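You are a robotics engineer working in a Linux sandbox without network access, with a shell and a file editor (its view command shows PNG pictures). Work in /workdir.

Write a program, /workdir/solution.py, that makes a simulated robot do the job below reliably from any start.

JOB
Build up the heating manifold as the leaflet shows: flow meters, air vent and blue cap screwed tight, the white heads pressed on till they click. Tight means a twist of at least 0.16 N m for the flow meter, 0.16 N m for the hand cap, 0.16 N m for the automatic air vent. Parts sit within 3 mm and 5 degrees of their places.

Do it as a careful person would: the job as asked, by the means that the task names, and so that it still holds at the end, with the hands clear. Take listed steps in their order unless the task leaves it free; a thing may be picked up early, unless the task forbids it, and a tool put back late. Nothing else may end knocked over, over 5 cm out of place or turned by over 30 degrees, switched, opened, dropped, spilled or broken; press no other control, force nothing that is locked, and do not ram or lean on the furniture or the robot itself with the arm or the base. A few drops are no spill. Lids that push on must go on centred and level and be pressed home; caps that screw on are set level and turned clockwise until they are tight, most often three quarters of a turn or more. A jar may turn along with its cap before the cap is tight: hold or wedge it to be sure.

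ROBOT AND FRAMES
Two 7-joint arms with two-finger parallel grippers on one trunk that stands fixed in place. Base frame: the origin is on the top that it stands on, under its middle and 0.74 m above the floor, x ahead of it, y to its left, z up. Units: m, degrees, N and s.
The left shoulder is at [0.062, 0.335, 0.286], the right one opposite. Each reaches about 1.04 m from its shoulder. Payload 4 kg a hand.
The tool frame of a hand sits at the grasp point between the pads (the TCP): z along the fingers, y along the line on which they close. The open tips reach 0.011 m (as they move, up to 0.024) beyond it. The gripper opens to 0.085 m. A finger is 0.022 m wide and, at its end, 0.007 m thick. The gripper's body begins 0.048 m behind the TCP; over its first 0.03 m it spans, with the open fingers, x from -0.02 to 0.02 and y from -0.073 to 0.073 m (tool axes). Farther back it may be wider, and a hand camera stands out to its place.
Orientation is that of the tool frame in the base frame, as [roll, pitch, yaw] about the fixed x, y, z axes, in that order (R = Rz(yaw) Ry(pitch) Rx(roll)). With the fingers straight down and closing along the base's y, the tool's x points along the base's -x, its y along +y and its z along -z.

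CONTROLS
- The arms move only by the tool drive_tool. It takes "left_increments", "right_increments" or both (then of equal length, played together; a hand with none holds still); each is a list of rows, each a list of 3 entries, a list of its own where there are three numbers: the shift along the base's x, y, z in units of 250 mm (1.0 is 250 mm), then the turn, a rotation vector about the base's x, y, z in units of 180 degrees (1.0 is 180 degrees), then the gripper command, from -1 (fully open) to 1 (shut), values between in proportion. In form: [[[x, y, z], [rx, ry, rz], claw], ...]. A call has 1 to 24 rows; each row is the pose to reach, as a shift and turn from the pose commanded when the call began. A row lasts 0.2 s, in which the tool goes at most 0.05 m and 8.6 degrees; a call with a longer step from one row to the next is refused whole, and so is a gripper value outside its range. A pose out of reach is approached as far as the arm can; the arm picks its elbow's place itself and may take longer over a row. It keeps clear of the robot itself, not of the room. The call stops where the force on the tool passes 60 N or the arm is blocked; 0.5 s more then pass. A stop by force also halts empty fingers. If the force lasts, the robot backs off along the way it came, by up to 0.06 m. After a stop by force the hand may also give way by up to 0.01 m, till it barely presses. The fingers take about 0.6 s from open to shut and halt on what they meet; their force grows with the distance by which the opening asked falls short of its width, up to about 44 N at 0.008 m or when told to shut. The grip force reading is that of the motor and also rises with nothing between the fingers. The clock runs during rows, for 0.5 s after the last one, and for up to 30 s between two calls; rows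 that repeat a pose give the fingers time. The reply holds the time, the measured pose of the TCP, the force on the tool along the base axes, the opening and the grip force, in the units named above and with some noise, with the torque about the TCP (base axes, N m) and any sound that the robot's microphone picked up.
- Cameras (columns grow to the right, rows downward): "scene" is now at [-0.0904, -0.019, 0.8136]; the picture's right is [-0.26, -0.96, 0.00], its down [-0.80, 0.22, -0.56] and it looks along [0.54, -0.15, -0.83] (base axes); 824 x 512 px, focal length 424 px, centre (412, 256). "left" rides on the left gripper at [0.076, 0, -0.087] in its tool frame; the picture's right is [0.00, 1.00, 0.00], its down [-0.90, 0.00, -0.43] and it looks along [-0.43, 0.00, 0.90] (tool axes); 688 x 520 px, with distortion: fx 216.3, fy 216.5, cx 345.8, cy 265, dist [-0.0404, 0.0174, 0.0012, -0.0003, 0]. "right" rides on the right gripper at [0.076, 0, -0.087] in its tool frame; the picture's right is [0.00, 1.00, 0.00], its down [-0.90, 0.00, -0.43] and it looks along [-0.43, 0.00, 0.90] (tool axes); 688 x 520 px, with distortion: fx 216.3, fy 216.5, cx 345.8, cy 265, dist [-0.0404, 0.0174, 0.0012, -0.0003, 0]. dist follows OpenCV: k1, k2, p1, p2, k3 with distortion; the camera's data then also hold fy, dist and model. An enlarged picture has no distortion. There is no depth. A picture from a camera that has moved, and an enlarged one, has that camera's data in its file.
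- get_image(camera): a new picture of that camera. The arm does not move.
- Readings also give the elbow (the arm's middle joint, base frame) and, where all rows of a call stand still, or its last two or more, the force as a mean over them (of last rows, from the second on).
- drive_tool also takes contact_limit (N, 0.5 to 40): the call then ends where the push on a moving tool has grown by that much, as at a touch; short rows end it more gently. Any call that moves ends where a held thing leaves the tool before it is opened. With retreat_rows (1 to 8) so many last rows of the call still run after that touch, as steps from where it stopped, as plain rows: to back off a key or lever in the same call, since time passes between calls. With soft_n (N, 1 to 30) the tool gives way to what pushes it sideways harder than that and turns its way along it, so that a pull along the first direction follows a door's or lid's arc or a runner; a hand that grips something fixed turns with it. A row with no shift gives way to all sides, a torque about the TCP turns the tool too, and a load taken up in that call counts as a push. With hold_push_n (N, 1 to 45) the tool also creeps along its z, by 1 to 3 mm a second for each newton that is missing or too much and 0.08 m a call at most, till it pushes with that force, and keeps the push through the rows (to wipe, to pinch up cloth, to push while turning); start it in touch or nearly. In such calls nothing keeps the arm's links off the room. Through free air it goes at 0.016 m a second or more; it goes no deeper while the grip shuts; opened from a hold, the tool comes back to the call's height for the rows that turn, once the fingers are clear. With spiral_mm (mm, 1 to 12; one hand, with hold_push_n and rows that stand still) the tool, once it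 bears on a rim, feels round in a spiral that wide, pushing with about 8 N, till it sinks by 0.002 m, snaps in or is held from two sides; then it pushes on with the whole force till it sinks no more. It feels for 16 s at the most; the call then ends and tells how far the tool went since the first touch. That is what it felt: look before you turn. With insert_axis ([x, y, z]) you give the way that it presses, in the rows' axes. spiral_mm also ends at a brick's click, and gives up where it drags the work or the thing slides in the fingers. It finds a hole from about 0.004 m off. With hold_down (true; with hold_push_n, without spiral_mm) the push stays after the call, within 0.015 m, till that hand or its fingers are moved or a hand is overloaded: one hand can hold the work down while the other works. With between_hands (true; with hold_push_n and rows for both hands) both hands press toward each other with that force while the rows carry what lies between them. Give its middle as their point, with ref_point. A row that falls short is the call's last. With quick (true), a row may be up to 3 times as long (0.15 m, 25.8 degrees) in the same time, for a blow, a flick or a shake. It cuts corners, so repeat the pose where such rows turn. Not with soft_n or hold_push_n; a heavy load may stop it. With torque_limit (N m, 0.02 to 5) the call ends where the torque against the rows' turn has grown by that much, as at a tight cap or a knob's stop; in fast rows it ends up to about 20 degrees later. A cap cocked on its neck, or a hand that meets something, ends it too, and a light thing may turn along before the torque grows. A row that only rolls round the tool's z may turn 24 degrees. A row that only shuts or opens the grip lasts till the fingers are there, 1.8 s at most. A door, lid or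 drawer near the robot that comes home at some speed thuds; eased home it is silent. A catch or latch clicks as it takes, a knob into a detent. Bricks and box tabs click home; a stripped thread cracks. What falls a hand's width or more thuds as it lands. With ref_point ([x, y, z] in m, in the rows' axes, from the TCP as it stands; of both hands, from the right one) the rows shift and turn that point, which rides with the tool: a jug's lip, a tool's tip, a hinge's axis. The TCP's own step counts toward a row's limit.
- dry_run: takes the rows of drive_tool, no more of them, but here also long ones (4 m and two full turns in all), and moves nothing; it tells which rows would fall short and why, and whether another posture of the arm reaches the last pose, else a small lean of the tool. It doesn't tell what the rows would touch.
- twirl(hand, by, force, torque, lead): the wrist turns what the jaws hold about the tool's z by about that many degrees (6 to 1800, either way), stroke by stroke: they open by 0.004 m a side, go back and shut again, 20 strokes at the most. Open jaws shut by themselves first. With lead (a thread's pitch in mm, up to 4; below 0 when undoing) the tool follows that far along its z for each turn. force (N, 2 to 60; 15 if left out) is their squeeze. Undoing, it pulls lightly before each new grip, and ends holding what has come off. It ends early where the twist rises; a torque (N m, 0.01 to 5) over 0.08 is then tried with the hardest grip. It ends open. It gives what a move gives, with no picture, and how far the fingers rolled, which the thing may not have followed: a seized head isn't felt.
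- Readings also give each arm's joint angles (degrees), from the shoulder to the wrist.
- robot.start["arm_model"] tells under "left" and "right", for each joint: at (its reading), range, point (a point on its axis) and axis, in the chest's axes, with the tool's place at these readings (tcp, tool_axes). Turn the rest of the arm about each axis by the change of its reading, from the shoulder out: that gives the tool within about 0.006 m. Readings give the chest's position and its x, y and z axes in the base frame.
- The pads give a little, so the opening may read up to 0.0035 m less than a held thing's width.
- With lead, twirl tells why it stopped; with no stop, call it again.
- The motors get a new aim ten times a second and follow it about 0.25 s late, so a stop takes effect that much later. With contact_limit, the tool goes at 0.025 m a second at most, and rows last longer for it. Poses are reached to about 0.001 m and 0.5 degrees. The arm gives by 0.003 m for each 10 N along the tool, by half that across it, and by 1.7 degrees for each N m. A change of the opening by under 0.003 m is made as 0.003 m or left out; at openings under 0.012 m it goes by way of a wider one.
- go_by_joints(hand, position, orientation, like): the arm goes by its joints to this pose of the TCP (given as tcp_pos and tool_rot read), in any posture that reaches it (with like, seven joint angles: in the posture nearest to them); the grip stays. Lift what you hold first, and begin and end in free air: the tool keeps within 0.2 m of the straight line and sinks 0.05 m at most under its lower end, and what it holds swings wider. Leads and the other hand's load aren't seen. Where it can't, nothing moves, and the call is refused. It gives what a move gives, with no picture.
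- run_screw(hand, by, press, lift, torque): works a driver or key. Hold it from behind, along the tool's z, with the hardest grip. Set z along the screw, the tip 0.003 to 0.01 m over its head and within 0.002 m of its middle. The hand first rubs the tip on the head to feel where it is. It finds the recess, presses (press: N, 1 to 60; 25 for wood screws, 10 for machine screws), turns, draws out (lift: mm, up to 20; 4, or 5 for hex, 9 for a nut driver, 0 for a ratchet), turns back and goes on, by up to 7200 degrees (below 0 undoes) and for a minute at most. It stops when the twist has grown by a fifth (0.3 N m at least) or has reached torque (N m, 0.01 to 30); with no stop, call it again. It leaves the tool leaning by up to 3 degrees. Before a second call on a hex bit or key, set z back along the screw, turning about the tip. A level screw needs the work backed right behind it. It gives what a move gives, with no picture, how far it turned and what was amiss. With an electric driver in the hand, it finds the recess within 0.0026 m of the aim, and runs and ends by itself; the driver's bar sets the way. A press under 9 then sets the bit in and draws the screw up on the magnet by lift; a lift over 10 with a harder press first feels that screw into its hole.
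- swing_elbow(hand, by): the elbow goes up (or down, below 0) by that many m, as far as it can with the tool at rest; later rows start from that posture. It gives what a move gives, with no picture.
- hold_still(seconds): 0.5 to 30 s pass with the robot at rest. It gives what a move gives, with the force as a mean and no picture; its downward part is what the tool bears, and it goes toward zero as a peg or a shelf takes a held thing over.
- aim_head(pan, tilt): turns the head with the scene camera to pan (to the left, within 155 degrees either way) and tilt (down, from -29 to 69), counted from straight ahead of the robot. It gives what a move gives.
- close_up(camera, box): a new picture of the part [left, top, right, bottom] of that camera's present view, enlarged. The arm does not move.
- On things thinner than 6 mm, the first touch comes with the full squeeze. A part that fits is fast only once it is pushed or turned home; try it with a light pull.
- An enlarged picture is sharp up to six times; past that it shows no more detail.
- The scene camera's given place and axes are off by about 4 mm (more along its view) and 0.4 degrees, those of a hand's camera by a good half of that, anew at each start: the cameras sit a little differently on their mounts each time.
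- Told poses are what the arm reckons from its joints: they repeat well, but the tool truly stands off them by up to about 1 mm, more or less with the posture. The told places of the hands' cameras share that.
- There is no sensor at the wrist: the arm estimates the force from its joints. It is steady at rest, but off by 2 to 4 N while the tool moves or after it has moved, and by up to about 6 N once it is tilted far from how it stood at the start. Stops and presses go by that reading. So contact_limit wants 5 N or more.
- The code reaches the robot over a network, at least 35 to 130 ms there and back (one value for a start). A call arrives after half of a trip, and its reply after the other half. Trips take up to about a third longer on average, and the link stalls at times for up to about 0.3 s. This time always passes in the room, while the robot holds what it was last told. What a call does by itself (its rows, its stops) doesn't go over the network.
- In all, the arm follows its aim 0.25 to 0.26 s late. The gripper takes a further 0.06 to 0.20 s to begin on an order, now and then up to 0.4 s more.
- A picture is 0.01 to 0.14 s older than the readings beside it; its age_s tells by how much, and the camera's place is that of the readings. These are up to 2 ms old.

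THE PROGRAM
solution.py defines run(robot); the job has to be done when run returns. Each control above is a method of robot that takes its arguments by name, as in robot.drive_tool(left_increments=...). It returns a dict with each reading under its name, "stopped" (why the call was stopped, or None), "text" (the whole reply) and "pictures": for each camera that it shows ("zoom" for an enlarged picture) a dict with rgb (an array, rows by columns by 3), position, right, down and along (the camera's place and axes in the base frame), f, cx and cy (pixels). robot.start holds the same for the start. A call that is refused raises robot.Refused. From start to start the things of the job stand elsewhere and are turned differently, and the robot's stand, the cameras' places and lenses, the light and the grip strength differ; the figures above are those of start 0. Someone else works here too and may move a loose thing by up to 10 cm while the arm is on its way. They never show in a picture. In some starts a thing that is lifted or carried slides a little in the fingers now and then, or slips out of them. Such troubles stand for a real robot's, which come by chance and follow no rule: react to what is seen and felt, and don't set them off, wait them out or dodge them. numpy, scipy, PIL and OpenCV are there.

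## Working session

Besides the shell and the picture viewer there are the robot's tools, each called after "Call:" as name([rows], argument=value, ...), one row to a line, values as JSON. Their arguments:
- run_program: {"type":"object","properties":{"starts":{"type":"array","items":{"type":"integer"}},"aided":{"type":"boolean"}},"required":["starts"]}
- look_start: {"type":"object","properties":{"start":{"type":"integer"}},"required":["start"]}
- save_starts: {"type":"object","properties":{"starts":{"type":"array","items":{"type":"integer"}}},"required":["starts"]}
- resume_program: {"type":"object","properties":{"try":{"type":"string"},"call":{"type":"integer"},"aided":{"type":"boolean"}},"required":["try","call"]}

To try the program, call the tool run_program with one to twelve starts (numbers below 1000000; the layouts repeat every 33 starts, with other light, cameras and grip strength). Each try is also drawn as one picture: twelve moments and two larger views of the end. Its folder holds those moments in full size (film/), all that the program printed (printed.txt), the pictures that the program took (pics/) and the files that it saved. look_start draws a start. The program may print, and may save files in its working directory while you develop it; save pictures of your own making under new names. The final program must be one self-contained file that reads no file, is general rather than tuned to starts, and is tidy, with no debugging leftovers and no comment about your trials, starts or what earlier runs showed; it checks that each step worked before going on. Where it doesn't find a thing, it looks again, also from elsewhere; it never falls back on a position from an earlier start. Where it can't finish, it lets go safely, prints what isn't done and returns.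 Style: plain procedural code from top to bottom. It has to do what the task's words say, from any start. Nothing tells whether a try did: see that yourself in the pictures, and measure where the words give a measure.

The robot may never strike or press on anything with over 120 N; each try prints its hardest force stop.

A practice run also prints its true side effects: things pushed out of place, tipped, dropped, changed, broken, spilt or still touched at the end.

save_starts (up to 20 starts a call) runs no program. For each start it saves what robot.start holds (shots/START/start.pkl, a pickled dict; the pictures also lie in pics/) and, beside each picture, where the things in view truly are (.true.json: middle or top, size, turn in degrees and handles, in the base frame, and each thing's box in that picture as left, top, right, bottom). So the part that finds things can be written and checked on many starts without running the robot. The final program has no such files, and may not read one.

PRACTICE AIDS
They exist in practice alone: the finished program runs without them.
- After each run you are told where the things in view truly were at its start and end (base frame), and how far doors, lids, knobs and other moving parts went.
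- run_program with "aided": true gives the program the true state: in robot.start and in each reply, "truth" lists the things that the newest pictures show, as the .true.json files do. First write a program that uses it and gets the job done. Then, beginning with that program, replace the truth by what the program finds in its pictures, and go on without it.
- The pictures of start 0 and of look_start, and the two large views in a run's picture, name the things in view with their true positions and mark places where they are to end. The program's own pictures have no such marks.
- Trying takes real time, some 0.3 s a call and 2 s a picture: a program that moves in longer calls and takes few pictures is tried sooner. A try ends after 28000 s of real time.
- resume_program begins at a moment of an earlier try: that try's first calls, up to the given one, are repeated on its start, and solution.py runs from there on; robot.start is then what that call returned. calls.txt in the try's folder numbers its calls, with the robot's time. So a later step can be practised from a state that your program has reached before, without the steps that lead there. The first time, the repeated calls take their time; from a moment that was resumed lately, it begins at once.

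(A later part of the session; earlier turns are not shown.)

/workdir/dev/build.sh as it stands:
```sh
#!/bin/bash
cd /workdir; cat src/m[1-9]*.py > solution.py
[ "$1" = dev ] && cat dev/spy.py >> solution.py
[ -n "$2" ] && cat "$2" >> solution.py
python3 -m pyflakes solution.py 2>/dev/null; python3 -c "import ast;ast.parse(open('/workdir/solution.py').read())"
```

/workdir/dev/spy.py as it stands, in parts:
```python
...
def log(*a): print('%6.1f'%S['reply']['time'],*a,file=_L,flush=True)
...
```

```bash
cd /workdir && cat src/m6_find.py; cat dev/lab.py dev/t_plan.py dev/mont.py
```

```text
# ---------------------------------------------------------------- the manifold, the camera's mount and the bench

BORES = [(bar, number) for bar in BAR_Y for number in (1, 2, 3)]
BORE_RADIUS, BORE_EDGE_DEPTH = 0.00865, 0.002


def bore_edge(picture, centre):
    """Pixels on the edge of the dark bore that is expected near that point, or None."""
    red = cv2.GaussianBlur(picture["rgb"][..., 0].astype(np.float32), (0, 0), 1.0)
    t = np.radians(np.arange(0, 360, 10))[:, None]
    outward = np.cos(t) * X + np.sin(t) * Y
    shifts = np.array([(x, y, 0) for x in range(-9, 10) for y in range(-9, 10)]) * MM
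    inner, outer = (sample(red, project(picture, centre + shifts[:, None] + r * outward)) for r in (0.0068, 0.0105))
    centre = centre + shifts[np.argmax(np.mean(np.log(outer + 10) - np.log(inner + 10), 1))]
    radii = np.arange(6.5, 10.6, 0.05) * MM
    pixels = project(picture, centre + radii[:, None] * outward[:, None])
    if pixels.min() < 1 or (pixels > np.array(red.shape[::-1]) - 2).any():
        return None
    profile = sample(red, pixels)
    if np.median(profile[:, -1]) < 1.8 * np.median(profile[:, 0]):
        return None
    return pixels[np.arange(len(t)), np.gradient(profile, axis=1).argmax(1)]


def fit_mount(pictures):
    """Fits the camera's mount and the manifold's pose to the bores in the pictures. Returns the misfit."""
    origin, yaw = S["manifold"]
    edges = [(picture, bore, bore_edge(picture, port(*bore) - BORE_EDGE_DEPTH * Z)) for picture in pictures for bore in BORES]
    edges = [edge for edge in edges if edge[2] is not None]
    if len(edges) < 15:
        return np.inf

    def misfit(x):
        S["mount"], S["manifold"] = x[:6], (origin + [x[6] * MM, x[7] * MM, 0], yaw + x[8])
        for picture in pictures:
            settle_camera(picture)
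        errors = []
        for picture, bore, pixels in edges:
            centre = port(*bore) - BORE_EDGE_DEPTH * Z
            errors.append((np.linalg.norm(unproject(picture, pixels, centre[2]) - centre, axis=1) - BORE_RADIUS) / MM - x[9])
        return np.concatenate(errors + [x[3:6] * 0.8] * 4)  # the mount is turned by a fraction of a degree at most

    fit = least_squares(misfit, np.r_[S["mount"], 0, 0, 0, 0], loss="soft_l1", f_scale=0.15)
    return np.median(np.abs(misfit(fit.x))) * MM



def port_parts(bar, number):
    """A port and what has been fitted on it, from the bottom up."""
    own = make_part("small port" if (bar, number) == ("blue", 4) else "port", port(bar, number))
    return [own] + [part for part in fitted_parts() if np.linalg.norm((part["base"] - own["base"])[:2]) < 0.01]


def handle(bar):
    return make_part(bar + " handle", to_base("manifold", [-0.099, BAR_Y[bar], PORT_TOP[bar] - 0.008]), to_base("manifold", Y) - S["manifold"][0])


def manifold_groups():
    return [[handle(bar)] for bar in BAR_Y] + [port_parts(bar, number) for bar in BAR_Y for number in (1, 2, 3, 4)]


def free_of_hand(picture):
    """Marks the pixels that neither the fingers nor the part in them hide."""
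    canvas = np.uint8(hand_mask(picture))
    if S["held"]:
        part = in_base(S["held"], *picture["tool"])
        fill_hull(canvas, picture, middle(part) + 1.3 * (part_points(part) - middle(part)), 1)
    return canvas == 0


def fit_manifold(picture, steps, finest):
    """Shifts and turns the manifold till its handles and ports fit the picture. Returns their median agreement."""
    shown, (origin, yaw) = free_of_hand(picture), S["manifold"]
    views = [cut_out(picture, shown, middle(group[-1]), 0.04) for group in manifold_groups()]

    def rate(change):
        S["manifold"] = (origin + [change[0], change[1], 0], yaw + change[2])
        return sum(score([view], *group) for view, group in zip(views, manifold_groups()) if view)

    rate(climb(rate, np.zeros(3), steps, finest)[0])
    shares = [np.mean(agreement([view], group)) for view, group in zip(views, manifold_groups())
              if view and shown_share(view, group[-1]) > 0.5]
    return np.median(shares) if len(shares) > 2 else 0.0


def find_manifold(picture):
    """Tries each pair of a red and a blue patch as the valve handles. True if the manifold was found."""
    shown = free_of_hand(picture)
    read_colours(picture, shown)
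    known, best = S["manifold"], (0.35, None)
    for red in blobs(picture, (RED,), shown, PORT_TOP["red"] - 0.005, 200):
        for blue in blobs(picture, (BLUE,), shown, PORT_TOP["blue"] - 0.005, 200):
            x, y, _ = red - blue
            if abs(np.hypot(x, y) - (BAR_Y["red"] - BAR_Y["blue"])) < 0.012:
                yaw = np.degrees(np.arctan2(-x, y))
                S["manifold"] = ((red + blue) / 2 * [1, 1, 0] + turn(Z, yaw) @ X * 0.099, yaw)
                best = max(best, (fit_manifold(picture, [0.003, 0.003, 1.5], 0.2), S["manifold"]), key=lambda b: b[0])
    S["manifold"] = best[1] or known
    return best[1] is not None


def centre_on_port(picture, bar, number):
    """Shifts the manifold till that port, with what is on it, fits a picture from straight above. True if it does."""
    origin, yaw = S["manifold"]
    view = cut_out(picture, free_of_hand(picture), port(bar, number), 0.034)

    def rate(change):
        S["manifold"] = (origin + [change[0], change[1], 0], yaw)
        return score([view], *port_parts(bar, number))

    rate(climb(rate, np.zeros(2), [0.0016, 0.0016], 0.06)[0])
    return agreement([view], port_parts(bar, number))[1] > 0.35


# Straight edges in the bench's frame, in mm.
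BENCH_EDGES = [
    ((-643, 0, 0), (-643, 450, 0)), ((0, 0, 0), (0, 450, 0)),  # front and back
    ((-643, 0, 0), (0, 0, 0)), ((-536, 361, 75), (-118, 361, 75)),  # right side, foot of the leaflet
    ((-97.5, 119, 18), (-97.5, 169, 18)), ((-47.5, 119, 18), (-47.5, 169, 18)),  # the block
    ((-97.5, 119, 18), (-47.5, 119, 18)), ((-97.5, 169, 18), (-47.5, 169, 18)),
]


def edge_support(picture, edges, origins, yaw):
    """For each origin of the bench, how many points of those edges lie on sharp edges of the picture."""
    total = np.zeros(len(origins))
    for ends in edges:
        points = np.linspace(*ends, 12 + int(np.linalg.norm(np.subtract(*ends)) / 15)) * MM
        pixels = project(picture, origins[:, None] + points @ turn(Z, yaw).T)
        tangent = np.gradient(pixels @ [1, 1j], axis=1)
        total -= np.sum((sample(picture["edges"], pixels) * np.exp(-2j * np.angle(tangent))).real, 1)
    return total


def fit_bench(pictures):
    """Shifts and turns the bench till its edges fit the pictures. Returns their support."""
    origin, yaw = S["bench"]
    for picture in pictures:
        read_edges(picture)
    change, support = climb(lambda c: sum(edge_support(p, BENCH_EDGES, origin + [[c[0], c[1], 0]], yaw + c[2])[0] for p in pictures),
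                            np.zeros(3), [0.003, 0.003, 0.4], 0.1)
    S["bench"] = (origin + [change[0], change[1], 0], yaw + change[2])
    return support


def read_edges(picture):
    edges = sharp_edges(shades_of(picture), 1.0) * ~hand_mask(picture)
    picture["edges"] = np.pad(gaussian_filter(edges, 0.8)[1:-1, 1:-1], 1)


def find_bench(picture):
    """Looks for the bench's edges around the manifold. True if they were found."""
    read_edges(picture)
    found = []
    for yaw in S["manifold"][1] + np.arange(-20, 20, 0.5):
        x, y = turn(Z, yaw)[:, :2].T
        origins = S["manifold"][0] - 0.26 * y + np.arange(0.18, 0.48, 0.0015)[:, None] * x
        origins = origins[edge_support(picture, BENCH_EDGES[:2], origins, yaw).argmax()] + np.arange(-0.04, 0.15, 0.0015)[:, None] * y
        support = edge_support(picture, BENCH_EDGES, origins, yaw)
        found.append((support.max(), origins[support.argmax()], yaw))
    S["bench"] = max(found, key=lambda f: f[0])[1:]
    return fit_bench([picture]) > 50
import pickle,sys,time,glob
for m in sorted(glob.glob('/workdir/src/m[1-8]*.py')): exec(open(m).read())
NAME={'automatic air vent':'air vent','dial thermometer':'thermometer'}
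STARTS=[34,40,42,55,57,60,61,65,38,47,50,54]
def log(*a): print(*a)
def from_truth(t):
    k=NAME.get(t['name'],t['name']); ax=turn(Z,t['yaw'])@turn(Y,t['tilt'])@Z
    return make_part(k,np.array(t['centre'])-ax*height_of(k)/2,ax)
def data(s,cal=True):
    D=pickle.load(open(f'/workdir/runs/020_start{s}/data.pkl','rb'))
    D['bench']=(D['bench'][0]-[0.001,0,0],0.0)
    S.update(bench=D['bench'],manifold=D['manifold'],mount=np.zeros(6),done=[],loose=[],held=None)
    D['parts']=[from_truth(t) for t in D['truth'] if NAME.get(t['name'],t['name']) in KINDS]
    if cal: S['mount'],S['manifold']=pickle.load(open('/workdir/dev/cal2.pkl','rb'))[s]
    for p in D['over']+D['cal']+D['survey']: settle_camera(p)
    return D
def tile(ims,cols):
    H=max(i.shape[0] for i in ims);W=max(i.shape[1] for i in ims)
    ims=[cv2.copyMakeBorder(np.ascontiguousarray(i),0,H-i.shape[0]+2,0,W-i.shape[1]+2,0) for i in ims]
    while len(ims)%cols: ims.append(ims[0]*0)
    return np.vstack([np.hstack(ims[i:i+cols]) for i in range(0,len(ims),cols)])
import pickle,json,sys,time,glob
for m in ['m1_model','m2_motion','m3_plan']: exec(open(f'/workdir/src/{m}.py').read())
NAME={'automatic air vent':'air vent','dial thermometer':'thermometer'}
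SHIFT={1:(0,0),7:(0,0),9:(0,-50),22:(0,0),24:(-50,0),27:(0,-100),28:(50,-100),32:(0,0)}
def from_truth(t):
    k=NAME.get(t['name'],t['name']); ax=turn(Z,t['yaw'])@turn(Y,t['tilt'])@Z
    return make_part(k,np.array(t['centre'])-ax*height_of(k)/2,ax)
def setup(s):
    st=pickle.load(open(f'/workdir/shots/{s}/start.pkl','rb')); learn_arm(st)
    T={}
    for f in glob.glob(f'/workdir/shots/{s}/pics/*.true.json'):
        for t in json.load(open(f))['things']: T[(t['name'],tuple(t['centre']))]=t
    m=[t for t in T.values() if t['name']=='heating manifold'][0]
    S['manifold']=(np.array([*m['centre'][:2],0])-turn(Z,m['yaw'])@X*0.006,m['yaw'])
    d=np.array(SHIFT[s%33])*MM if s%33 in SHIFT else S['manifold'][0][:2]-[0.518,-0.12]
    S['bench']=(np.array([0.850+d[0],-0.390+d[1],0]),0.0)
    S['loose']=[from_truth(t) for t in T.values() if NAME.get(t['name'],t['name']) in KINDS]; S['fitted']=[]
    return st
if __name__=='__main__':
  order=list(KINDS)
  for s in range(int(sys.argv[1]),int(sys.argv[2])):
    setup(s); out=[]; t0=time.time()
    for p in sorted(S['loose'],key=lambda p:order.index(p['kind'])):
        txt=''; p0=p
        for step in range(5):
            g=choose_grip(p)
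            if not g: txt+=' FAIL'+str((from_base('bench',middle(p))*1e3).round()[:2])+'%.0f/%.0f'%(angle_between(p['axis'],Z),np.degrees(np.arctan2(*p['axis'][1::-1]))); break
            if g['margin']<0.004: txt+='(m%.0f g%.0f)'%(g['margin']*1e3,(g['opening']-width_of(p['kind']))*500)
            if g['set_down_tilt'] is None: break
            S['loose']=[q for q in S['loose'] if q is not p]
            o=choose_set_down(in_tool(p,g['place'],g['rot']),g['set_down_tilt'],middle(p))
            if not o: txt+=' NOSET'; break
            txt+='U' if g['set_down_tilt']==0 else 'L'
            p=o['part']; S['loose'].append(p)
        if txt: out.append(p['kind'][-4:]+':'+txt)
        S['loose']=[q for q in S['loose'] if q is not p]
    print(s,'%.0fs'%(time.time()-t0),' '.join(out),flush=True)
import sys,cv2,numpy as np
# mont.py out cols scale rot files...
out,cols,sc,rot=sys.argv[1],int(sys.argv[2]),float(sys.argv[3]),int(sys.argv[4])
ims=[]
for f in sys.argv[5:]:
    im=cv2.imread(f)
    if rot: im=cv2.rotate(im,cv2.ROTATE_180)
    W,H=int(688*sc),int(520*sc)
    k=min(W/im.shape[1],H/im.shape[0])
    im=cv2.resize(im,None,fx=k,fy=k,interpolation=cv2.INTER_AREA if k<1 else cv2.INTER_CUBIC)
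    o=np.zeros((H,W,3),np.uint8); o[:im.shape[0],:im.shape[1]]=im[:H,:W]
    cv2.putText(o,f.split('/')[-1][:-4],(3,16),0,0.55,(0,255,255),1,cv2.LINE_AA)
    ims.append(o)
while len(ims)%cols: ims.append(ims[0]*0)
cv2.imwrite(out,np.vstack([np.hstack(ims[i:i+cols]) for i in range(0,len(ims),cols)]))
```

```bash
cd /workdir && dev/build.sh dev && cat > dev/sum.sh <<'E'
#!/bin/bash
# sum.sh runprefix
for d in /workdir/runs/$1_start*; do echo "## $(basename $d): $(tail -1 $d/log.txt)"; grep -E "FAILED|straighten|manifold again|picked False|-> None" $d/log.txt | sed 1d | cut -c1-${2:-130} | head -${3:-14}; grep -E "Stopped|Error|Traceback" $d/printed.txt | cut -c1-200; done
E
chmod +x dev/sum.sh
```

```text
(no output)
```

Call:
run_program(starts=[0,1,2,4,5,6], aided=true)

```text
start 0: the program ran to its end; ended at 1125 s after 469 calls; force stops 0; side effects: none; picture: runs/025_start0/film.png
truly, at the start (base frame, m): heating manifold middle [0.524, -0.12, 0.053], turned 0.0 degrees; seat bush middle [0.683, -0.244, 0.009], turned 21.0 degrees; lock ring middle [0.301, -0.26, 0.006], turned 93.0 degrees; valve insert middle [0.319, -0.208, 0.011], turned -141.0 degrees; seat bush middle [0.333, -0.17, 0.009], turned 144.0 degrees; lock ring middle [0.364, -0.316, 0.006], turned 46.0 degrees; valve insert middle [0.443, -0.349, 0.011], turned 58.0 degrees; seat bush middle [0.726, -0.36, 0.009], turned -56.0 degrees; lock ring middle [0.551, -0.234, 0.006], turned 4.0 degrees; valve insert middle [0.729, -0.297, 0.011], turned -27.0 degrees; dial thermometer middle [0.787, -0.206, 0.013], turned -10.0 degrees; flow meter middle [0.479, -0.264, 0.013], turned 131.0 degrees; flow meter middle [0.272, -0.104, 0.013], turned -146.0 degrees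; flow meter middle [0.568, -0.341, 0.013], turned 7.0 degrees; actuator head middle [0.399, -0.241, 0.019], turned 69.0 degrees; actuator head middle [0.722, -0.112, 0.019], turned 48.0 degrees
truly, at the end (base frame, m): heating manifold middle [0.525, -0.121, 0.053], turned 0.0 degrees; seat bush middle [0.461, -0.08, 0.098], turned 23.0 degrees; lock ring middle [0.576, -0.08, 0.123], turned 84.0 degrees; valve insert middle [0.319, -0.208, 0.011], turned -141.0 degrees; seat bush middle [0.577, -0.08, 0.098], turned 160.0 degrees; lock ring middle [0.519, -0.081, 0.123], turned 50.0 degrees; valve insert middle [0.443, -0.349, 0.011], turned 58.0 degrees; seat bush middle [0.519, -0.08, 0.098], turned -50.0 degrees; lock ring middle [0.461, -0.081, 0.123], turned 0.0 degrees; valve insert middle [0.729, -0.297, 0.011], turned -27.0 degrees; dial thermometer middle [0.787, -0.206, 0.013], turned -10.0 degrees; flow meter middle [0.519, -0.081, 0.126], turned -75.0 degrees; flow meter middle [0.461, -0.081, 0.126], turned 118.0 degrees; flow meter middle [0.577, -0.08, 0.126], turned -60.0 degrees; actuator head middle [0.399, -0.241, 0.019], turned 69.0 degrees; actuator head middle [0.722, -0.112, 0.019], turned 48.0 degrees
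air vent on red port 4: the air vent does not get tight
air vent on red port 4: the fingers can't get at the air vent
air vent on red port 4: the fingers can't get at the air vent
air vent on red port 4: the fingers can't get at the air vent
air vent on red port 4: the fingers can't get at the air vent
air vent on red port 4: the fingers can't get at the air vent
Stopped: it did not work in several tries
Not done: air vent on red port 4
Not done: valve insert on blue port 1
Not done: valve insert on blue port 2
Not done: valve insert on blue port 3
Not done: hand cap on blue port 2
Not done: actuator head on blue port 1
Not done: actuator head on blue port 3
Not done: thermometer on blue port 4

start 1: the program ran to its end; ended at 1454 s after 594 calls; force stops 0; side effects: none; picture: runs/025_start1/film.png
truly, at the start (base frame, m): heating manifold middle [0.52, -0.134, 0.053], turned -3.0 degrees; seat bush middle [0.456, -0.321, 0.009], turned 164.0 degrees; lock ring middle [0.337, -0.137, 0.006], turned -20.0 degrees; valve insert middle [0.58, -0.318, 0.011], turned 153.0 degrees; seat bush middle [0.581, -0.265, 0.009], turned -75.0 degrees; lock ring middle [0.736, -0.325, 0.006], turned -178.0 degrees; valve insert middle [0.697, -0.196, 0.011], turned -110.0 degrees; lock ring middle [0.336, -0.297, 0.006], turned 72.0 degrees; valve insert middle [0.418, -0.309, 0.011], turned 46.0 degrees; dial thermometer middle [0.759, -0.059, 0.016], turned -42.0 degrees; flow meter middle [0.286, -0.083, 0.013], turned -170.0 degrees; flow meter middle [0.255, -0.32, 0.013], turned -106.0 degrees; flow meter middle [0.33, -0.198, 0.013], turned 33.0 degrees; actuator head middle [0.511, -0.366, 0.019], turned 7.0 degrees; actuator head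 middle [0.823, -0.23, 0.019], turned 5.0 degrees; hand cap middle [0.721, -0.253, 0.014], turned 136.0 degrees
truly, at the end (base frame, m): heating manifold middle [0.521, -0.135, 0.053], turned -3.0 degrees; seat bush middle [0.517, -0.094, 0.098], turned 168.0 degrees; lock ring middle [0.518, -0.095, 0.123], turned -17.0 degrees; valve insert middle [0.454, -0.172, 0.073], turned 157.0 degrees; seat bush middle [0.459, -0.091, 0.098], turned -71.0 degrees; lock ring middle [0.46, -0.092, 0.123], turned -174.0 degrees; valve insert middle [0.512, -0.175, 0.073], turned -111.0 degrees; lock ring middle [0.575, -0.099, 0.123], turned 76.0 degrees; valve insert middle [0.57, -0.178, 0.073], turned 44.0 degrees; dial thermometer middle [0.759, -0.059, 0.016], turned -42.0 degrees; flow meter middle [0.517, -0.095, 0.126], turned -120.0 degrees; flow meter middle [0.575, -0.098, 0.126], turned 119.0 degrees; flow meter middle [0.459, -0.092, 0.126], turned -120.0 degrees; actuator head middle [0.455, -0.171, 0.097], turned -83.0 degrees; actuator head middle [0.823, -0.23, 0.019], turned 5.0 degrees; hand cap middle [0.512, -0.175, 0.087], turned 140.0 degrees
actuator head on blue port 3: the fingers can't get at the actuator head
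actuator head on blue port 3: the fingers can't get at the actuator head
actuator head on blue port 3: the fingers can't get at the actuator head
actuator head on blue port 3: the fingers can't get at the actuator head
actuator head on blue port 3: the fingers can't get at the actuator head
actuator head on blue port 3: the fingers can't get at the actuator head
Stopped: it did not work in several tries
Not done: actuator head on blue port 3
Not done: thermometer on blue port 4

start 2: the program ran to its end; ended at 3343 s after 1208 calls; force stops 0; side effects: none; picture: runs/025_start2/film.png
truly, at the start (base frame, m): heating manifold middle [0.474, -0.22, 0.053], turned 0.0 degrees; seat bush middle [0.68, -0.431, 0.009], turned 160.0 degrees; lock ring middle [0.331, -0.448, 0.006], turned -144.0 degrees; valve insert middle [0.588, -0.374, 0.011], turned -68.0 degrees; seat bush middle [0.384, -0.34, 0.009], turned 99.0 degrees; lock ring middle [0.25, -0.439, 0.006], turned -4.0 degrees; valve insert middle [0.338, -0.397, 0.011], turned -97.0 degrees; seat bush middle [0.516, -0.417, 0.009], turned -116.0 degrees; lock ring middle [0.228, -0.284, 0.006], turned -33.0 degrees; valve insert middle [0.763, -0.26, 0.011], turned -31.0 degrees; dial thermometer middle [0.766, -0.345, 0.016], turned 108.0 degrees; flow meter middle [0.24, -0.336, 0.013], turned 175.0 degrees; flow meter middle [0.434, -0.424, 0.013], turned -124.0 degrees; flow meter middle [0.28, -0.199, 0.013], turned 44.0 degrees; actuator head middle [0.501, -0.36, 0.019], turned -170.0 degrees; actuator head middle [0.65, -0.322, 0.019], turned -1.0 degrees
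truly, at the end (base frame, m): heating manifold middle [0.474, -0.22, 0.053], turned 0.0 degrees; seat bush middle [0.41, -0.18, 0.098], turned 167.0 degrees; lock ring middle [0.331, -0.448, 0.006], turned -144.0 degrees; valve insert middle [0.583, -0.37, 0.011], turned -69.0 degrees; seat bush middle [0.526, -0.18, 0.098], turned 108.0 degrees; lock ring middle [0.25, -0.439, 0.006], turned -4.0 degrees; valve insert middle [0.338, -0.397, 0.011], turned -97.0 degrees; seat bush middle [0.468, -0.18, 0.098], turned -110.0 degrees; lock ring middle [0.228, -0.284, 0.006], turned -33.0 degrees; valve insert middle [0.763, -0.26, 0.011], turned -31.0 degrees; dial thermometer middle [0.766, -0.345, 0.016], turned 108.0 degrees; flow meter middle [0.491, -0.399, 0.027], turned -69.0 degrees; flow meter middle [0.591, -0.396, 0.013], turned 176.0 degrees; flow meter middle [0.41, -0.18, 0.126], turned -124.0 degrees; actuator head middle [0.506, -0.332, 0.019], turned 72.0 degrees; actuator head middle [0.65, -0.322, 0.019], turned -1.0 degrees
flow meter on red port 2: the flow meter can't be taken upright
flow meter on red port 2: the flow meter can't be taken upright
flow meter on red port 2: the flow meter can't be taken upright
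flow meter on red port 2: the flow meter can't be taken upright
flow meter on red port 2: the flow meter can't be taken upright
flow meter on red port 2: the flow meter can't be taken upright
Stopped: it did not work in several tries
Not done: flow meter on red port 2
Not done: flow meter on red port 3
Not done: lock ring on red port 1
Not done: lock ring on red port 2
Not done: lock ring on red port 3
Not done: air vent on red port 4
Not done: valve insert on blue port 1
Not done: valve insert on blue port 2
Not done: valve insert on blue port 3
Not done: hand cap on blue port 2
Not done: actuator head on blue port 1
Not done: actuator head on blue port 3
Not done: thermometer on blue port 4

start 4: the program ran to its end; ended at 1191 s after 513 calls; force stops 0; side effects: none; picture: runs/025_start4/film.png
truly, at the start (base frame, m): heating manifold middle [0.524, -0.17, 0.053], turned 0.0 degrees; seat bush middle [0.6, -0.403, 0.009], turned -140.0 degrees; lock ring middle [0.29, -0.179, 0.006], turned 57.0 degrees; valve insert middle [0.307, -0.129, 0.011], turned -61.0 degrees; seat bush middle [0.556, -0.413, 0.009], turned -123.0 degrees; lock ring middle [0.376, -0.322, 0.006], turned 123.0 degrees; valve insert middle [0.43, -0.304, 0.011], turned 36.0 degrees; seat bush middle [0.731, -0.405, 0.009], turned -2.0 degrees; lock ring middle [0.344, -0.186, 0.006], turned -151.0 degrees; valve insert middle [0.725, -0.321, 0.011], turned -116.0 degrees; dial thermometer middle [0.718, -0.126, 0.016], turned -131.0 degrees; flow meter middle [0.511, -0.349, 0.013], turned -92.0 degrees; flow meter middle [0.422, -0.389, 0.013], turned 137.0 degrees; flow meter middle [0.264, -0.282, 0.013], turned -75.0 degrees; actuator head middle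 [0.575, -0.311, 0.019], turned 10.0 degrees; actuator head middle [0.777, -0.237, 0.019], turned -175.0 degrees
truly, at the end (base frame, m): heating manifold middle [0.524, -0.17, 0.053], turned 0.0 degrees; seat bush middle [0.518, -0.13, 0.098], turned -134.0 degrees; lock ring middle [0.29, -0.179, 0.006], turned 57.0 degrees; valve insert middle [0.307, -0.129, 0.011], turned -61.0 degrees; seat bush middle [0.461, -0.13, 0.097], turned -117.0 degrees; lock ring middle [0.376, -0.322, 0.006], turned 123.0 degrees; valve insert middle [0.43, -0.304, 0.011], turned 36.0 degrees; seat bush middle [0.731, -0.405, 0.009], turned -2.0 degrees; lock ring middle [0.344, -0.186, 0.006], turned -151.0 degrees; valve insert middle [0.725, -0.321, 0.011], turned -116.0 degrees; dial thermometer middle [0.718, -0.126, 0.016], turned -131.0 degrees; flow meter middle [0.511, -0.349, 0.013], turned -92.0 degrees; flow meter middle [0.422, -0.389, 0.013], turned 137.0 degrees; flow meter middle [0.264, -0.282, 0.013], turned -75.0 degrees; actuator head middle [0.575, -0.311, 0.019], turned 10.0 degrees; actuator head middle [0.777, -0.237, 0.019], turned -175.0 degrees
seat bush on red port 3: no seat bush is to be found
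seat bush on red port 3: no seat bush is to be found
seat bush on red port 3: no seat bush is to be found
seat bush on red port 3: no seat bush is to be found
seat bush on red port 3: no seat bush is to be found
seat bush on red port 3: no seat bush is to be found
Stopped: it did not work in several tries
Not done: seat bush on red port 3
Not done: flow meter on red port 1
Not done: flow meter on red port 2
Not done: flow meter on red port 3
Not done: lock ring on red port 1
Not done: lock ring on red port 2
Not done: lock ring on red port 3
Not done: air vent on red port 4
Not done: valve insert on blue port 1
Not done: valve insert on blue port 2
Not done: valve insert on blue port 3
Not done: hand cap on blue port 2
Not done: actuator head on blue port 1
Not done: actuator head on blue port 3
Not done: thermometer on blue port 4

start 5: the program ran to its end; ended at 1373 s after 533 calls; force stops 0; side effects: none; picture: runs/025_start5/film.png
truly, at the start (base frame, m): heating manifold middle [0.524, -0.12, 0.053], turned 0.0 degrees; seat bush middle [0.243, -0.287, 0.009], turned -123.0 degrees; lock ring middle [0.344, -0.084, 0.006], turned -43.0 degrees; valve insert middle [0.592, -0.34, 0.011], turned 113.0 degrees; seat bush middle [0.465, -0.252, 0.009], turned 34.0 degrees; lock ring middle [0.354, -0.22, 0.006], turned -48.0 degrees; valve insert middle [0.65, -0.358, 0.011], turned -179.0 degrees; seat bush middle [0.731, -0.339, 0.009], turned -123.0 degrees; lock ring middle [0.29, -0.267, 0.006], turned 55.0 degrees; valve insert middle [0.392, -0.31, 0.011], turned 10.0 degrees; dial thermometer middle [0.742, -0.191, 0.016], turned -113.0 degrees; flow meter middle [0.27, -0.146, 0.013], turned -99.0 degrees; flow meter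 middle [0.553, -0.258, 0.013], turned -113.0 degrees; flow meter middle [0.419, -0.254, 0.013], turned -92.0 degrees; actuator head middle [0.629, -0.272, 0.019], turned 164.0 degrees; actuator head middle [0.715, -0.259, 0.024], turned 9.0 degrees
truly, at the end (base frame, m): heating manifold middle [0.524, -0.119, 0.053], turned 0.0 degrees; seat bush middle [0.577, -0.079, 0.098], turned -139.0 degrees; lock ring middle [0.517, -0.08, 0.123], turned -24.0 degrees; valve insert middle [0.461, -0.159, 0.073], turned 123.0 degrees; seat bush middle [0.461, -0.079, 0.098], turned 38.0 degrees; lock ring middle [0.46, -0.08, 0.123], turned -45.0 degrees; valve insert middle [0.518, -0.16, 0.073], turned -167.0 degrees; seat bush middle [0.519, -0.079, 0.098], turned -118.0 degrees; lock ring middle [0.577, -0.079, 0.123], turned 41.0 degrees; valve insert middle [0.576, -0.16, 0.073], turned 17.0 degrees; dial thermometer middle [0.634, -0.159, 0.078], turned -42.0 degrees; flow meter middle [0.576, -0.079, 0.126], turned -33.0 degrees; flow meter middle [0.518, -0.079, 0.126], turned -77.0 degrees; flow meter middle [0.46, -0.08, 0.126], turned -66.0 degrees; actuator head middle [0.576, -0.159, 0.097], turned -95.0 degrees; actuator head middle [0.46, -0.16, 0.097], turned 13.0 degrees
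flow meter on red port 2: the flow meter slipped out
thermometer on blue port 4: the manifold has been moved

start 6: the program ran to its end; ended at 1943 s after 797 calls; force stops 0; side effects: none; picture: runs/025_start6/film.png
truly, at the start (base frame, m): heating manifold middle [0.524, -0.12, 0.053], turned 0.0 degrees; seat bush middle [0.271, -0.12, 0.009], turned -174.0 degrees; lock ring middle [0.4, -0.251, 0.006], turned -80.0 degrees; valve insert middle [0.714, -0.283, 0.011], turned 35.0 degrees; seat bush middle [0.414, -0.378, 0.009], turned -77.0 degrees; lock ring middle [0.518, -0.271, 0.006], turned -102.0 degrees; valve insert middle [0.697, -0.09, 0.011], turned 74.0 degrees; seat bush middle [0.514, -0.363, 0.009], turned 135.0 degrees; lock ring middle [0.374, -0.318, 0.006], turned 48.0 degrees; valve insert middle [0.588, -0.27, 0.011], turned 136.0 degrees; dial thermometer middle [0.583, -0.331, 0.016], turned -20.0 degrees; flow meter middle [0.326, -0.151, 0.013], turned -86.0 degrees; flow meter middle [0.265, -0.31, 0.013], turned 157.0 degrees; flow meter middle [0.293, -0.235, 0.013], turned -114.0 degrees; actuator head middle [0.765, -0.088, 0.019], turned -7.0 degrees; actuator head middle [0.656, -0.293, 0.019], turned 151.0 degrees
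truly, at the end (base frame, m): heating manifold middle [0.524, -0.119, 0.053], turned 0.0 degrees; seat bush middle [0.576, -0.079, 0.098], turned -176.0 degrees; lock ring middle [0.518, -0.079, 0.123], turned -78.0 degrees; seat bush middle [0.519, -0.079, 0.098], turned -71.0 degrees; lock ring middle [0.46, -0.08, 0.123], turned -98.0 degrees; valve insert middle [0.576, -0.159, 0.073], turned 131.0 degrees; seat bush middle [0.46, -0.079, 0.098], turned 141.0 degrees; lock ring middle [0.576, -0.079, 0.123], turned 52.0 degrees; valve insert middle [0.461, -0.159, 0.073], turned 133.0 degrees; dial thermometer middle [0.583, -0.331, 0.016], turned -20.0 degrees; flow meter middle [0.46, -0.08, 0.126], turned -41.0 degrees; flow meter middle [0.576, -0.079, 0.126], turned -69.0 degrees; flow meter middle [0.518, -0.08, 0.126], turned -43.0 degrees; actuator head middle [0.509, -0.268, 0.019], turned 170.0 degrees; actuator head middle [0.656, -0.293, 0.019], turned 151.0 degrees; hand cap middle [0.518, -0.16, 0.087], turned -81.0 degrees
actuator head on blue port 1: the actuator head can't be taken upright
actuator head on blue port 1: the actuator head can't be taken upright
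actuator head on blue port 1: the actuator head can't be taken upright
actuator head on blue port 1: the actuator head can't be taken upright
actuator head on blue port 1: the actuator head can't be taken upright
actuator head on blue port 1: the actuator head can't be taken upright
Stopped: it did not work in several tries
Not done: actuator head on blue port 1
Not done: actuator head on blue port 3
Not done: thermometer on blue port 4
```

```bash
cd /workdir; dev/sum.sh 025 130 6; grep -n -A40 "== ('air vent'" runs/025_start0/log.txt | cut -c1-230 | head -60
```

```text
## 025_start0: 1125.0 end 9 cpu 148
 899.3 FAILED the air vent does not get tight call 345
 936.7 FAILED the fingers can't get at the air vent call 366
 973.0 FAILED the fingers can't get at the air vent call 387
1011.3 FAILED the fingers can't get at the air vent call 408
1047.9 FAILED the fingers can't get at the air vent call 429
1086.4 FAILED the fingers can't get at the air vent call 450
Stopped: it did not work in several tries
## 025_start1: 1454.1 end 15 cpu 107
1262.1 FAILED the fingers can't get at the actuator head call 470
1294.5 FAILED the fingers can't get at the actuator head call 491
1326.9 FAILED the fingers can't get at the actuator head call 512
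1359.7 FAILED the fingers can't get at the actuator head call 533
1391.4 FAILED the fingers can't get at the actuator head call 554
1422.2 FAILED the fingers can't get at the actuator head call 575
Stopped: it did not work in several tries
## 025_start2: 3342.8 end 4 cpu 1687
 261.3 look meter@[-203.   90.] t101 -> None pic 38
 289.3 look meter@[-353.  120.] t101 -> None pic 41
 320.1 look meter@[-323.   75.] t101 -> None pic 44
 356.8 look meter@[-308.  120.] t0 -> None pic 47
 407.4 look meter@[-208.   94.] t101 -> None pic 56
 639.9 look meter@[-309.   75.] t101 -> None pic 77
Stopped: it did not work in several tries
## 025_start4: 1190.7 end 2 cpu 641
 227.2 look bush@[-119.   34.] t0 -> None pic 40
 330.6 FAILED no seat bush is to be found call 157
 503.3 FAILED no seat bush is to be found call 224
 661.0 FAILED no seat bush is to be found call 291
 725.3 look bush@[-408.  340.] t90 -> None pic 140
 816.1 FAILED no seat bush is to be found call 360
Stopped: it did not work in several tries
## 025_start5: 1373.0 end 17 cpu 116
 205.3 straighten [29.8, 18.7, -5.8, 104.1, 2.5, 57.6, -16.5]
 406.4 FAILED the flow meter slipped out call 168
1324.8 manifold again (array([ 0.5, -0.1,  0. ]), np.float64(0.1912658322983148))
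1324.8 FAILED the manifold has been moved call 502
1368.9 straighten [20.7, 47.7, 8.5, 66.0, -6.6, 66.9, 27.6]
## 025_start6: 1943.1 end 14 cpu 162
1254.4 picked False w 0.0515
1262.6 picked False w 0.0515
1270.7 picked False w 0.0515
1279.0 picked False w 0.0515
1287.2 picked False w 0.0515
1295.3 picked False w 0.0515
Stopped: it did not work in several tries
168: 822.1 == ('air vent', 'red', 4) call 314
169- 823.1 port red 4 origin [ 518.1 -120.7    0. ] truth-est [-0.1  0.7  0. ]
170- 825.5 look vent@[-198.   48.] t90 -> vent@[-198.   48.] t90 q0.93 s0.56 - pic 66
171- 825.5 grip then 0 cost 1.8 margin 9.9 gap 7 lean 50 call 318
172- 830.6    #321 drive_tool {'contact_limit': 12} [ 645.1 -329.5   23.9] F [-0.7, 0.9, 2.0] w 0.0476 None []
173- 836.6 picked True w 0.034
174- 843.2    #326 drive_tool {'contact_limit': 7} [ 625.8 -304.4   56.6] F [1.3, 0.6, -0.3] w 0.034 None []
175- 844.5    #327 drive_tool {'contact_limit': 6} [ 626.2 -305.    42.3] F [-0.1, 2.0, 2.8] w 0.034 None []
176- 850.0 set vent@[-218.   90.] t0
177- 853.1 look vent@[-218.   90.] t0 -> vent@[-217.   88.] t0 q0.93 s0.69 - pic 68
178- 853.1 grip then None cost 0.0 margin 35.8 gap 7 lean 0 call 331
179- 858.1    #334 drive_tool {'contact_limit': 12} [ 632.5 -301.    48.9] F [1.2, 1.4, 1.4] w 0.0476 None []
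180- 863.5 picked True w 0.0336
181- 866.1 over port True in hand - pic 70
182- 866.1    #339 drive_tool {'contact_limit': 7} [633.6 -81.1 161.2] F [0.9, -0.3, 0.5] w 0.0336 None []
183- 867.6    #340 drive_tool {'contact_limit': 7} [635.2 -80.6 154. ] F [3.5, -0.4, -4.3] w 0.0336 touch []
184- 869.2    #341 twirl {'by': 1800, 'force': 15, 'torque': 0.25, 'lead': 1.5} [632.5 -79.8 154.1] F [1.6, -0.1, 0.9] w 0.0 the grip shut on nothing ['fingers rolled: 170.0', 'strokes: 2']
185- 891.1    #342 twirl {'by': 1800, 'force': 15, 'torque': 0.25, 'lead': 1.5} [632.5 -79.8 154.1] F [1.7, -0.1, 1.0] w 0.0 the jaws are shut, and hold nothing ['fingers rolled: 0.0', 'strokes: 0']
186- 893.1    #343 twirl {'by': 1800, 'force': 15, 'torque': 0.25, 'lead': 1.5} [632.5 -79.8 154.1] F [1.7, -0.1, 0.9] w 0.0 the jaws are shut, and hold nothing ['fingers rolled: 0.0', 'strokes: 0']
187- 895.2    #344 twirl {'by': 1800, 'force': 15, 'torque': 0.25, 'lead': 1.5} [632.5 -79.8 154.1] F [1.6, -0.1, 0.9] w 0.0 the jaws are shut, and hold nothing ['fingers rolled: 0.0', 'strokes: 0']
188- 897.2    #345 twirl {'by': 1800, 'force': 15, 'torque': 0.25, 'lead': 1.5} [632.5 -79.8 154.1] F [1.7, -0.1, 1.0] w 0.0 the jaws are shut, and hold nothing ['fingers rolled: 0.0', 'strokes: 0']
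189- 899.3 FAILED the air vent does not get tight call 345
190- 919.2 survey 8 head@[-450.  148.] t90; head@[-127.  277.] t90; cap@[-146.  194.] t0; thermometer@[-62. 183.] t50; vent@[-318.  287.] t90; insert@[-120.   92.] t0; insert@[-406.   40.] t0; insert@[-531.  181.] t0
191- 934.4 port red 4 origin [ 518.9 -120.6    0. ] truth-est [ 0.1 -0.4  0. ]
192- 936.7 look vent@[-318.  287.] t90 -> vent@[-316.  286.] t90 q0.85 s0.39 - pic 80
193- 936.7 FAILED the fingers can't get at the air vent call 366
194- 957.2 survey 8 vent@[-316.  286.] t90; head@[-451.  148.] t90; head@[-127.  277.] t90; cap@[-146.  194.] t0; thermometer@[-62. 183.] t50; insert@[-531.  181.] t0; insert@[-120.   92.] t0; insert@[-406.   40.] t0
195- 971.4 port red 4 origin [ 518.8 -120.7    0. ] truth-est [ 0.2 -0.3  0. ]
196- 973.0 look vent@[-316.  286.] t90 -> vent@[-317.  287.] t90 q0.84 s0.42 - pic 90
197- 973.0 FAILED the fingers can't get at the air vent call 387
198- 994.3 survey 8 vent@[-317.  287.] t90; head@[-450.  148.] t90; head@[-127.  277.] t90; cap@[-146.  194.] t0; thermometer@[-62. 182.] t50; insert@[-531.  181.] t0; insert@[-120.   92.] t0; insert@[-406.   40.] t0
199-1009.0 port red 4 origin [ 518.7 -120.9    0. ] truth-est [ 0.3 -0.1  0. ]
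200-1011.3 look vent@[-317.  287.] t90 -> vent@[-318.  286.] t90 q0.84 s0.38 - pic 100
201-1011.3 FAILED the fingers can't get at the air vent call 408
202-1031.9 survey 8 vent@[-318.  286.] t90; head@[-451.  148.] t90; head@[-127.  277.] t90; cap@[-147.  194.] t0; thermometer@[-62. 182.] t50; insert@[-531.  181.] t0; insert@[-120.   92.] t0; insert@[-406.   40.] t0
203-1045.6 port red 4 origin [ 518.6 -120.5    0. ] truth-est [ 0.4 -0.5  0. ]
204-1047.9 look vent@[-318.  286.] t90 -> vent@[-318.  287.] t90 q0.84 s0.37 - pic 110
205-1047.9 FAILED the fingers can't get at the air vent call 429
206-1069.2 survey 8 vent@[-318.  287.] t90; head@[-451.  148.] t90; head@[-127.  277.] t90; cap@[-146.  194.] t0; thermometer@[-63. 182.] t50; insert@[-531.  181.] t0; insert@[-120.   92.] t0; insert@[-406.   40.] t0
207-1084.1 port red 4 origin [ 518.7 -120.7    0. ] truth-est [ 0.3 -0.3  0. ]
208-1086.4 look vent@[-318.  287.] t90 -> vent@[-318.  287.] t90 q0.84 s0.37 - pic 120
```

```bash
cd /workdir && for d in runs/025_*; do echo $d $(stat -c %y $d/state_00.pkl | cut -c12-19) $(stat -c %y $d/log.txt| cut -c12-19) $(stat -c %y $d/film.png| cut -c12-19) $(ls $d/pics | grep -c png); done; du -sh runs; df -h /workdir | tail -1; ls runs/025_start0 runs/025_start0/film; ls runs/025_start0/pics | sed -n 135,150p
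```

```text
runs/025_start0 03:00:14 03:19:54 00:00:00 131
runs/025_start1 03:00:20 03:26:18 00:00:00 155
runs/025_start2 03:00:38 04:08:05 00:00:00 553
runs/025_start4 03:00:18 03:24:55 00:00:00 241
runs/025_start5 03:00:26 03:25:39 00:00:00 122
runs/025_start6 03:00:17 03:31:47 00:00:00 263
1.4G	runs
/dev/vda        252G  3.0G   79G   4% /
runs/025_start0:
calls.txt
film
film.png
log.txt
pics
printed.txt
solution.py
state_00.pkl
state_01.pkl
state_02.pkl
state_03.pkl
state_04.pkl
state_05.pkl
state_06.pkl
state_07.pkl
state_08.pkl
state_09.pkl

runs/025_start0/film:
00_0s.png
01_28s.png
02_52s.png
03_115s.png
04_150s.png
05_191s.png
06_240s.png
07_360s.png
08_514s.png
09_768s.png
10_948s.png
11_1125s.png
357_zoom.json
357_zoom.png
359_zoom.json
359_zoom.png
361_zoom.json
361_zoom.png
373_zoom.json
373_zoom.png
375_zoom.json
375_zoom.png
380_zoom.json
380_zoom.png
391_zoom.json
391_zoom.png
393_zoom.json
393_zoom.png
```

```bash
cd /workdir && for s in 0 1 2 4 5 6; do echo "# $s"; grep -h "over port" runs/025_start$s/log.txt | sed 's/over port//; s/in hand//; s/truth-est//; s/pic.*//' | cut -c8- | tr '\n' ';' ; echo; done; sed -n 335,346p runs/025_start0/calls.txt | cut -c1-250
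```

```text
# 0
 True   [ 0.3 -0.2 -0.2] tilt 0/0 ; True   [-0.5 -0.4 -0.4] tilt 0/0 ; True   [-0.4 -0.8  0.1] tilt 0/0 ; True   [ 0.2 -0.8 -0.5] tilt 1/0 ; True   [-0.3 -0.5  0.3] tilt 0/0 ; True   [-0.4 -0.7  0.7] tilt 0/0 ; True   [ 0.2 -0.5 -0. ] tilt 1/0 ; True   [-0.3 -0.7 -0.7] tilt 0/0 ; True   [-0.3 -0.7 -0.3] tilt 0/0 ; True  - ;
# 1
 True   [-0.9 -0.3  0.3] tilt 0/0 ; True   [-0.5  0.   0.2] tilt 0/0 ; True   [ 0.4  0.3 -0.1] tilt 0/0 ; True   [ 0.5 -0.5  0.6] tilt 0/0 ; True   [ 0.3 -0.   0.1] tilt 0/0 ; True   [ 0.  -0.4 -0.4] tilt 0/0 ; True   [ 0.1 -0.4 -0. ] tilt 0/0 ; True   [ 0.6 -0.1  0.2] tilt 0/0 ; True   [-0.4 -0.8 -0.3] tilt 0/0 ; True  - ; True   [ 0.7 -0.5 -1.7] tilt 0/0 ; True   [ 0.4 -0.7  0.3] tilt 0/0 ; True   [-0.3 -0.2  0. ] tilt 0/0 ; True   [0.4 0.1 0. ] tilt 0/0 ; True   [ 0.2 -0.  -0.4] tilt 0/0 ;
# 2
 True   [ 0.1 -0.4  0.6] tilt 0/0 ; True   [ 0.4 -0.3  0.1] tilt 1/1 ; True   [0.6 0.4 0.5] tilt 0/0 ; True   [ 0.2 -0.9 -0. ] tilt 1/0 ;
# 4
 True   [-0.2 -0.3 -0.5] tilt 0/0 ; True   [-0.4  0.3 -0.3] tilt 0/0 ;
# 5
 True   [0.6 0.2 0.2] tilt 0/0 ; True   [0.4 0.5 0.6] tilt 0/0 ; True   [ 0.4  0.6 -0.2] tilt 0/0 ; True   [-0.3 -0.   0.4] tilt 0/0 ; True   [-0.1  0.2 -0.1] tilt 1/0 ; True   [ 0.4  0.7 -0.1] tilt 0/0 ; True   [ 0.3  0.5 -0.6] tilt 0/0 ; True   [-0.3 -0.3 -0.1] tilt 1/0 ; True   [-0.2 -0.1 -0.9] tilt 0/0 ; True  - ; True   [ 0.2  0.1 -0.4] tilt 0/0 ; True   [-0.   0.7 -0. ] tilt 0/0 ; True   [0.3 0.3 0.3] tilt 1/0 ; True  - ; True   [0.4 0.4 0.3] tilt 0/0 ; True   [0.2 0.3 0. ] tilt 0/0 ; False   [ 0.3 -0.  -3.3] tilt 1/0 ; True   [ 0.3  1.1 -3.4] tilt 0/0 ;
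# 6
 True   [ 0.4 -0.5 -0. ] tilt 0/0 ; True   [ 0.  -0.1  0.2] tilt 1/0 ; True   [ 0.2  0.3 -0.2] tilt 0/0 ; True   [-0.3 -0.8  0.6] tilt 0/0 ; True   [-0.3 -0.2 -1.3] tilt 0/0 ; True   [-0.  -0.1  0.1] tilt 0/0 ; True   [ 0.6 -0.5 -0.3] tilt 0/0 ; True   [-0.5 -0.4  0.4] tilt 0/0 ; True   [-0.1  0.2 -0.1] tilt 0/0 ; True  - ; True   [ 0.7  0.7 -0.3] tilt 0/0 ; True   [-0.4  0.3 -0.2] tilt 0/0 ; True   [-0.2 -0.6 -0.4] tilt 1/0 ; True  - ;
335 862.5 s drive_tool
336 863.5 s drive_tool
337 866.1 s drive_tool
338 866.1 s close_up
339 867.6 s drive_tool
340 869.2 s drive_tool
341 891.1 s twirl
342 893.1 s twirl
343 895.2 s twirl
344 897.2 s twirl
345 899.3 s twirl
346 900.4 s drive_tool
```

```bash
cd /workdir && ls runs/025_start0/pics | grep png | sed -n 62,72p; P=runs/025_start0/pics; python3 dev/mont.py /tmp/m.png 3 0.7 0 $P/318_zoom.png $P/331_zoom.png $P/333_zoom.png $P/338_zoom.png $P/366_zoom.png runs/025_start0/film/10_948s.png; grep -A12 "== ('air vent'" runs/025_start5/log.txt | cut -c1-200 | tail -3;  for s in 1 5 6; do grep -B3 -A1 "twirl" runs/025_start$s/log.txt | grep -B1 -E "strokes: [3-9]" | grep touch | cut -c1-140; done
```

```text
320_zoom.png
324_zoom.png
327_zoom.png
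337_zoom.png
339_zoom.png
344_zoom.png
357_zoom.png
359_zoom.png
361_zoom.png
373_zoom.png
375_zoom.png
 885.4 grip then None cost 0.0 margin 35.8 gap 7 lean 0 call 335
 888.7    #338 drive_tool {'contact_limit': 12} [ 526.5 -299.6   48.6] F [-1.8, 0.5, -0.3] w 0.0476 None []
 894.7 picked True w 0.0336
 612.3    #233 drive_tool {'contact_limit': 7} [575.2 -96.9 130.7] F [-0.2, -0.5, -0.7] w 0.03 touch []
 261.3    #136 drive_tool {'contact_limit': 7} [459.6 -80.5 130.9] F [1.3, 1.5, 0.5] w 0.0297 touch []
 898.9    #344 drive_tool {'contact_limit': 7} [634.1 -80.1 152.5] F [0.5, -1.0, 0.9] w 0.0336 touch [][ WARN:0@0.009] global loadsave.cpp:275 findDecoder imread_('runs/025_start0/pics/318_zoom.png'): can't open/read file: check file path/integrity
Traceback (most recent call last):
  File "/workdir/dev/mont.py", line 9, in <module>
    k=min(W/im.shape[1],H/im.shape[0])
            ^^^^^^^^
AttributeError: 'NoneType' object has no attribute 'shape'
```

View /tmp/m.png

```text
The path /tmp/m.png does not exist. Please provide a valid path.
```

```bash
cd /workdir && P=runs/025_start0/pics; ls $P | grep png | sed -n 56,68p | tr '\n' ' '; python3 dev/mont.py /tmp/m.png 3 0.7 0 $P/317_zoom.png $P/320_zoom.png $P/330_zoom.png $P/333_zoom.png $P/338_zoom.png $P/366_zoom.png 2>&1 | tail -1
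```

```text
281_zoom.png 286_zoom.png 298_zoom.png 301_zoom.png 303_zoom.png 308_zoom.png 320_zoom.png 324_zoom.png 327_zoom.png 337_zoom.png 339_zoom.png 344_zoom.png 357_zoom.png AttributeError: 'NoneType' object has no attribute 'shape'
```

```bash
cd /workdir && cat > dev/pic.sh <<'E'
#!/bin/bash
# pic.sh run cols scale n n n ... -> /tmp/m.png (n = ordinal of zoom picture as logged)
r=$1; c=$2; s=$3; shift 3; f=""
for n in "$@"; do f="$f $(ls -v /workdir/runs/$r/pics/*_zoom.png | sed -n ${n}p)"; done
python3 /workdir/dev/mont.py /tmp/m.png $c $s 0 $f
E
chmod +x dev/pic.sh; dev/pic.sh 025_start0 3 0.7 66 67 68 69 70 80
```

```text
(no output)
```

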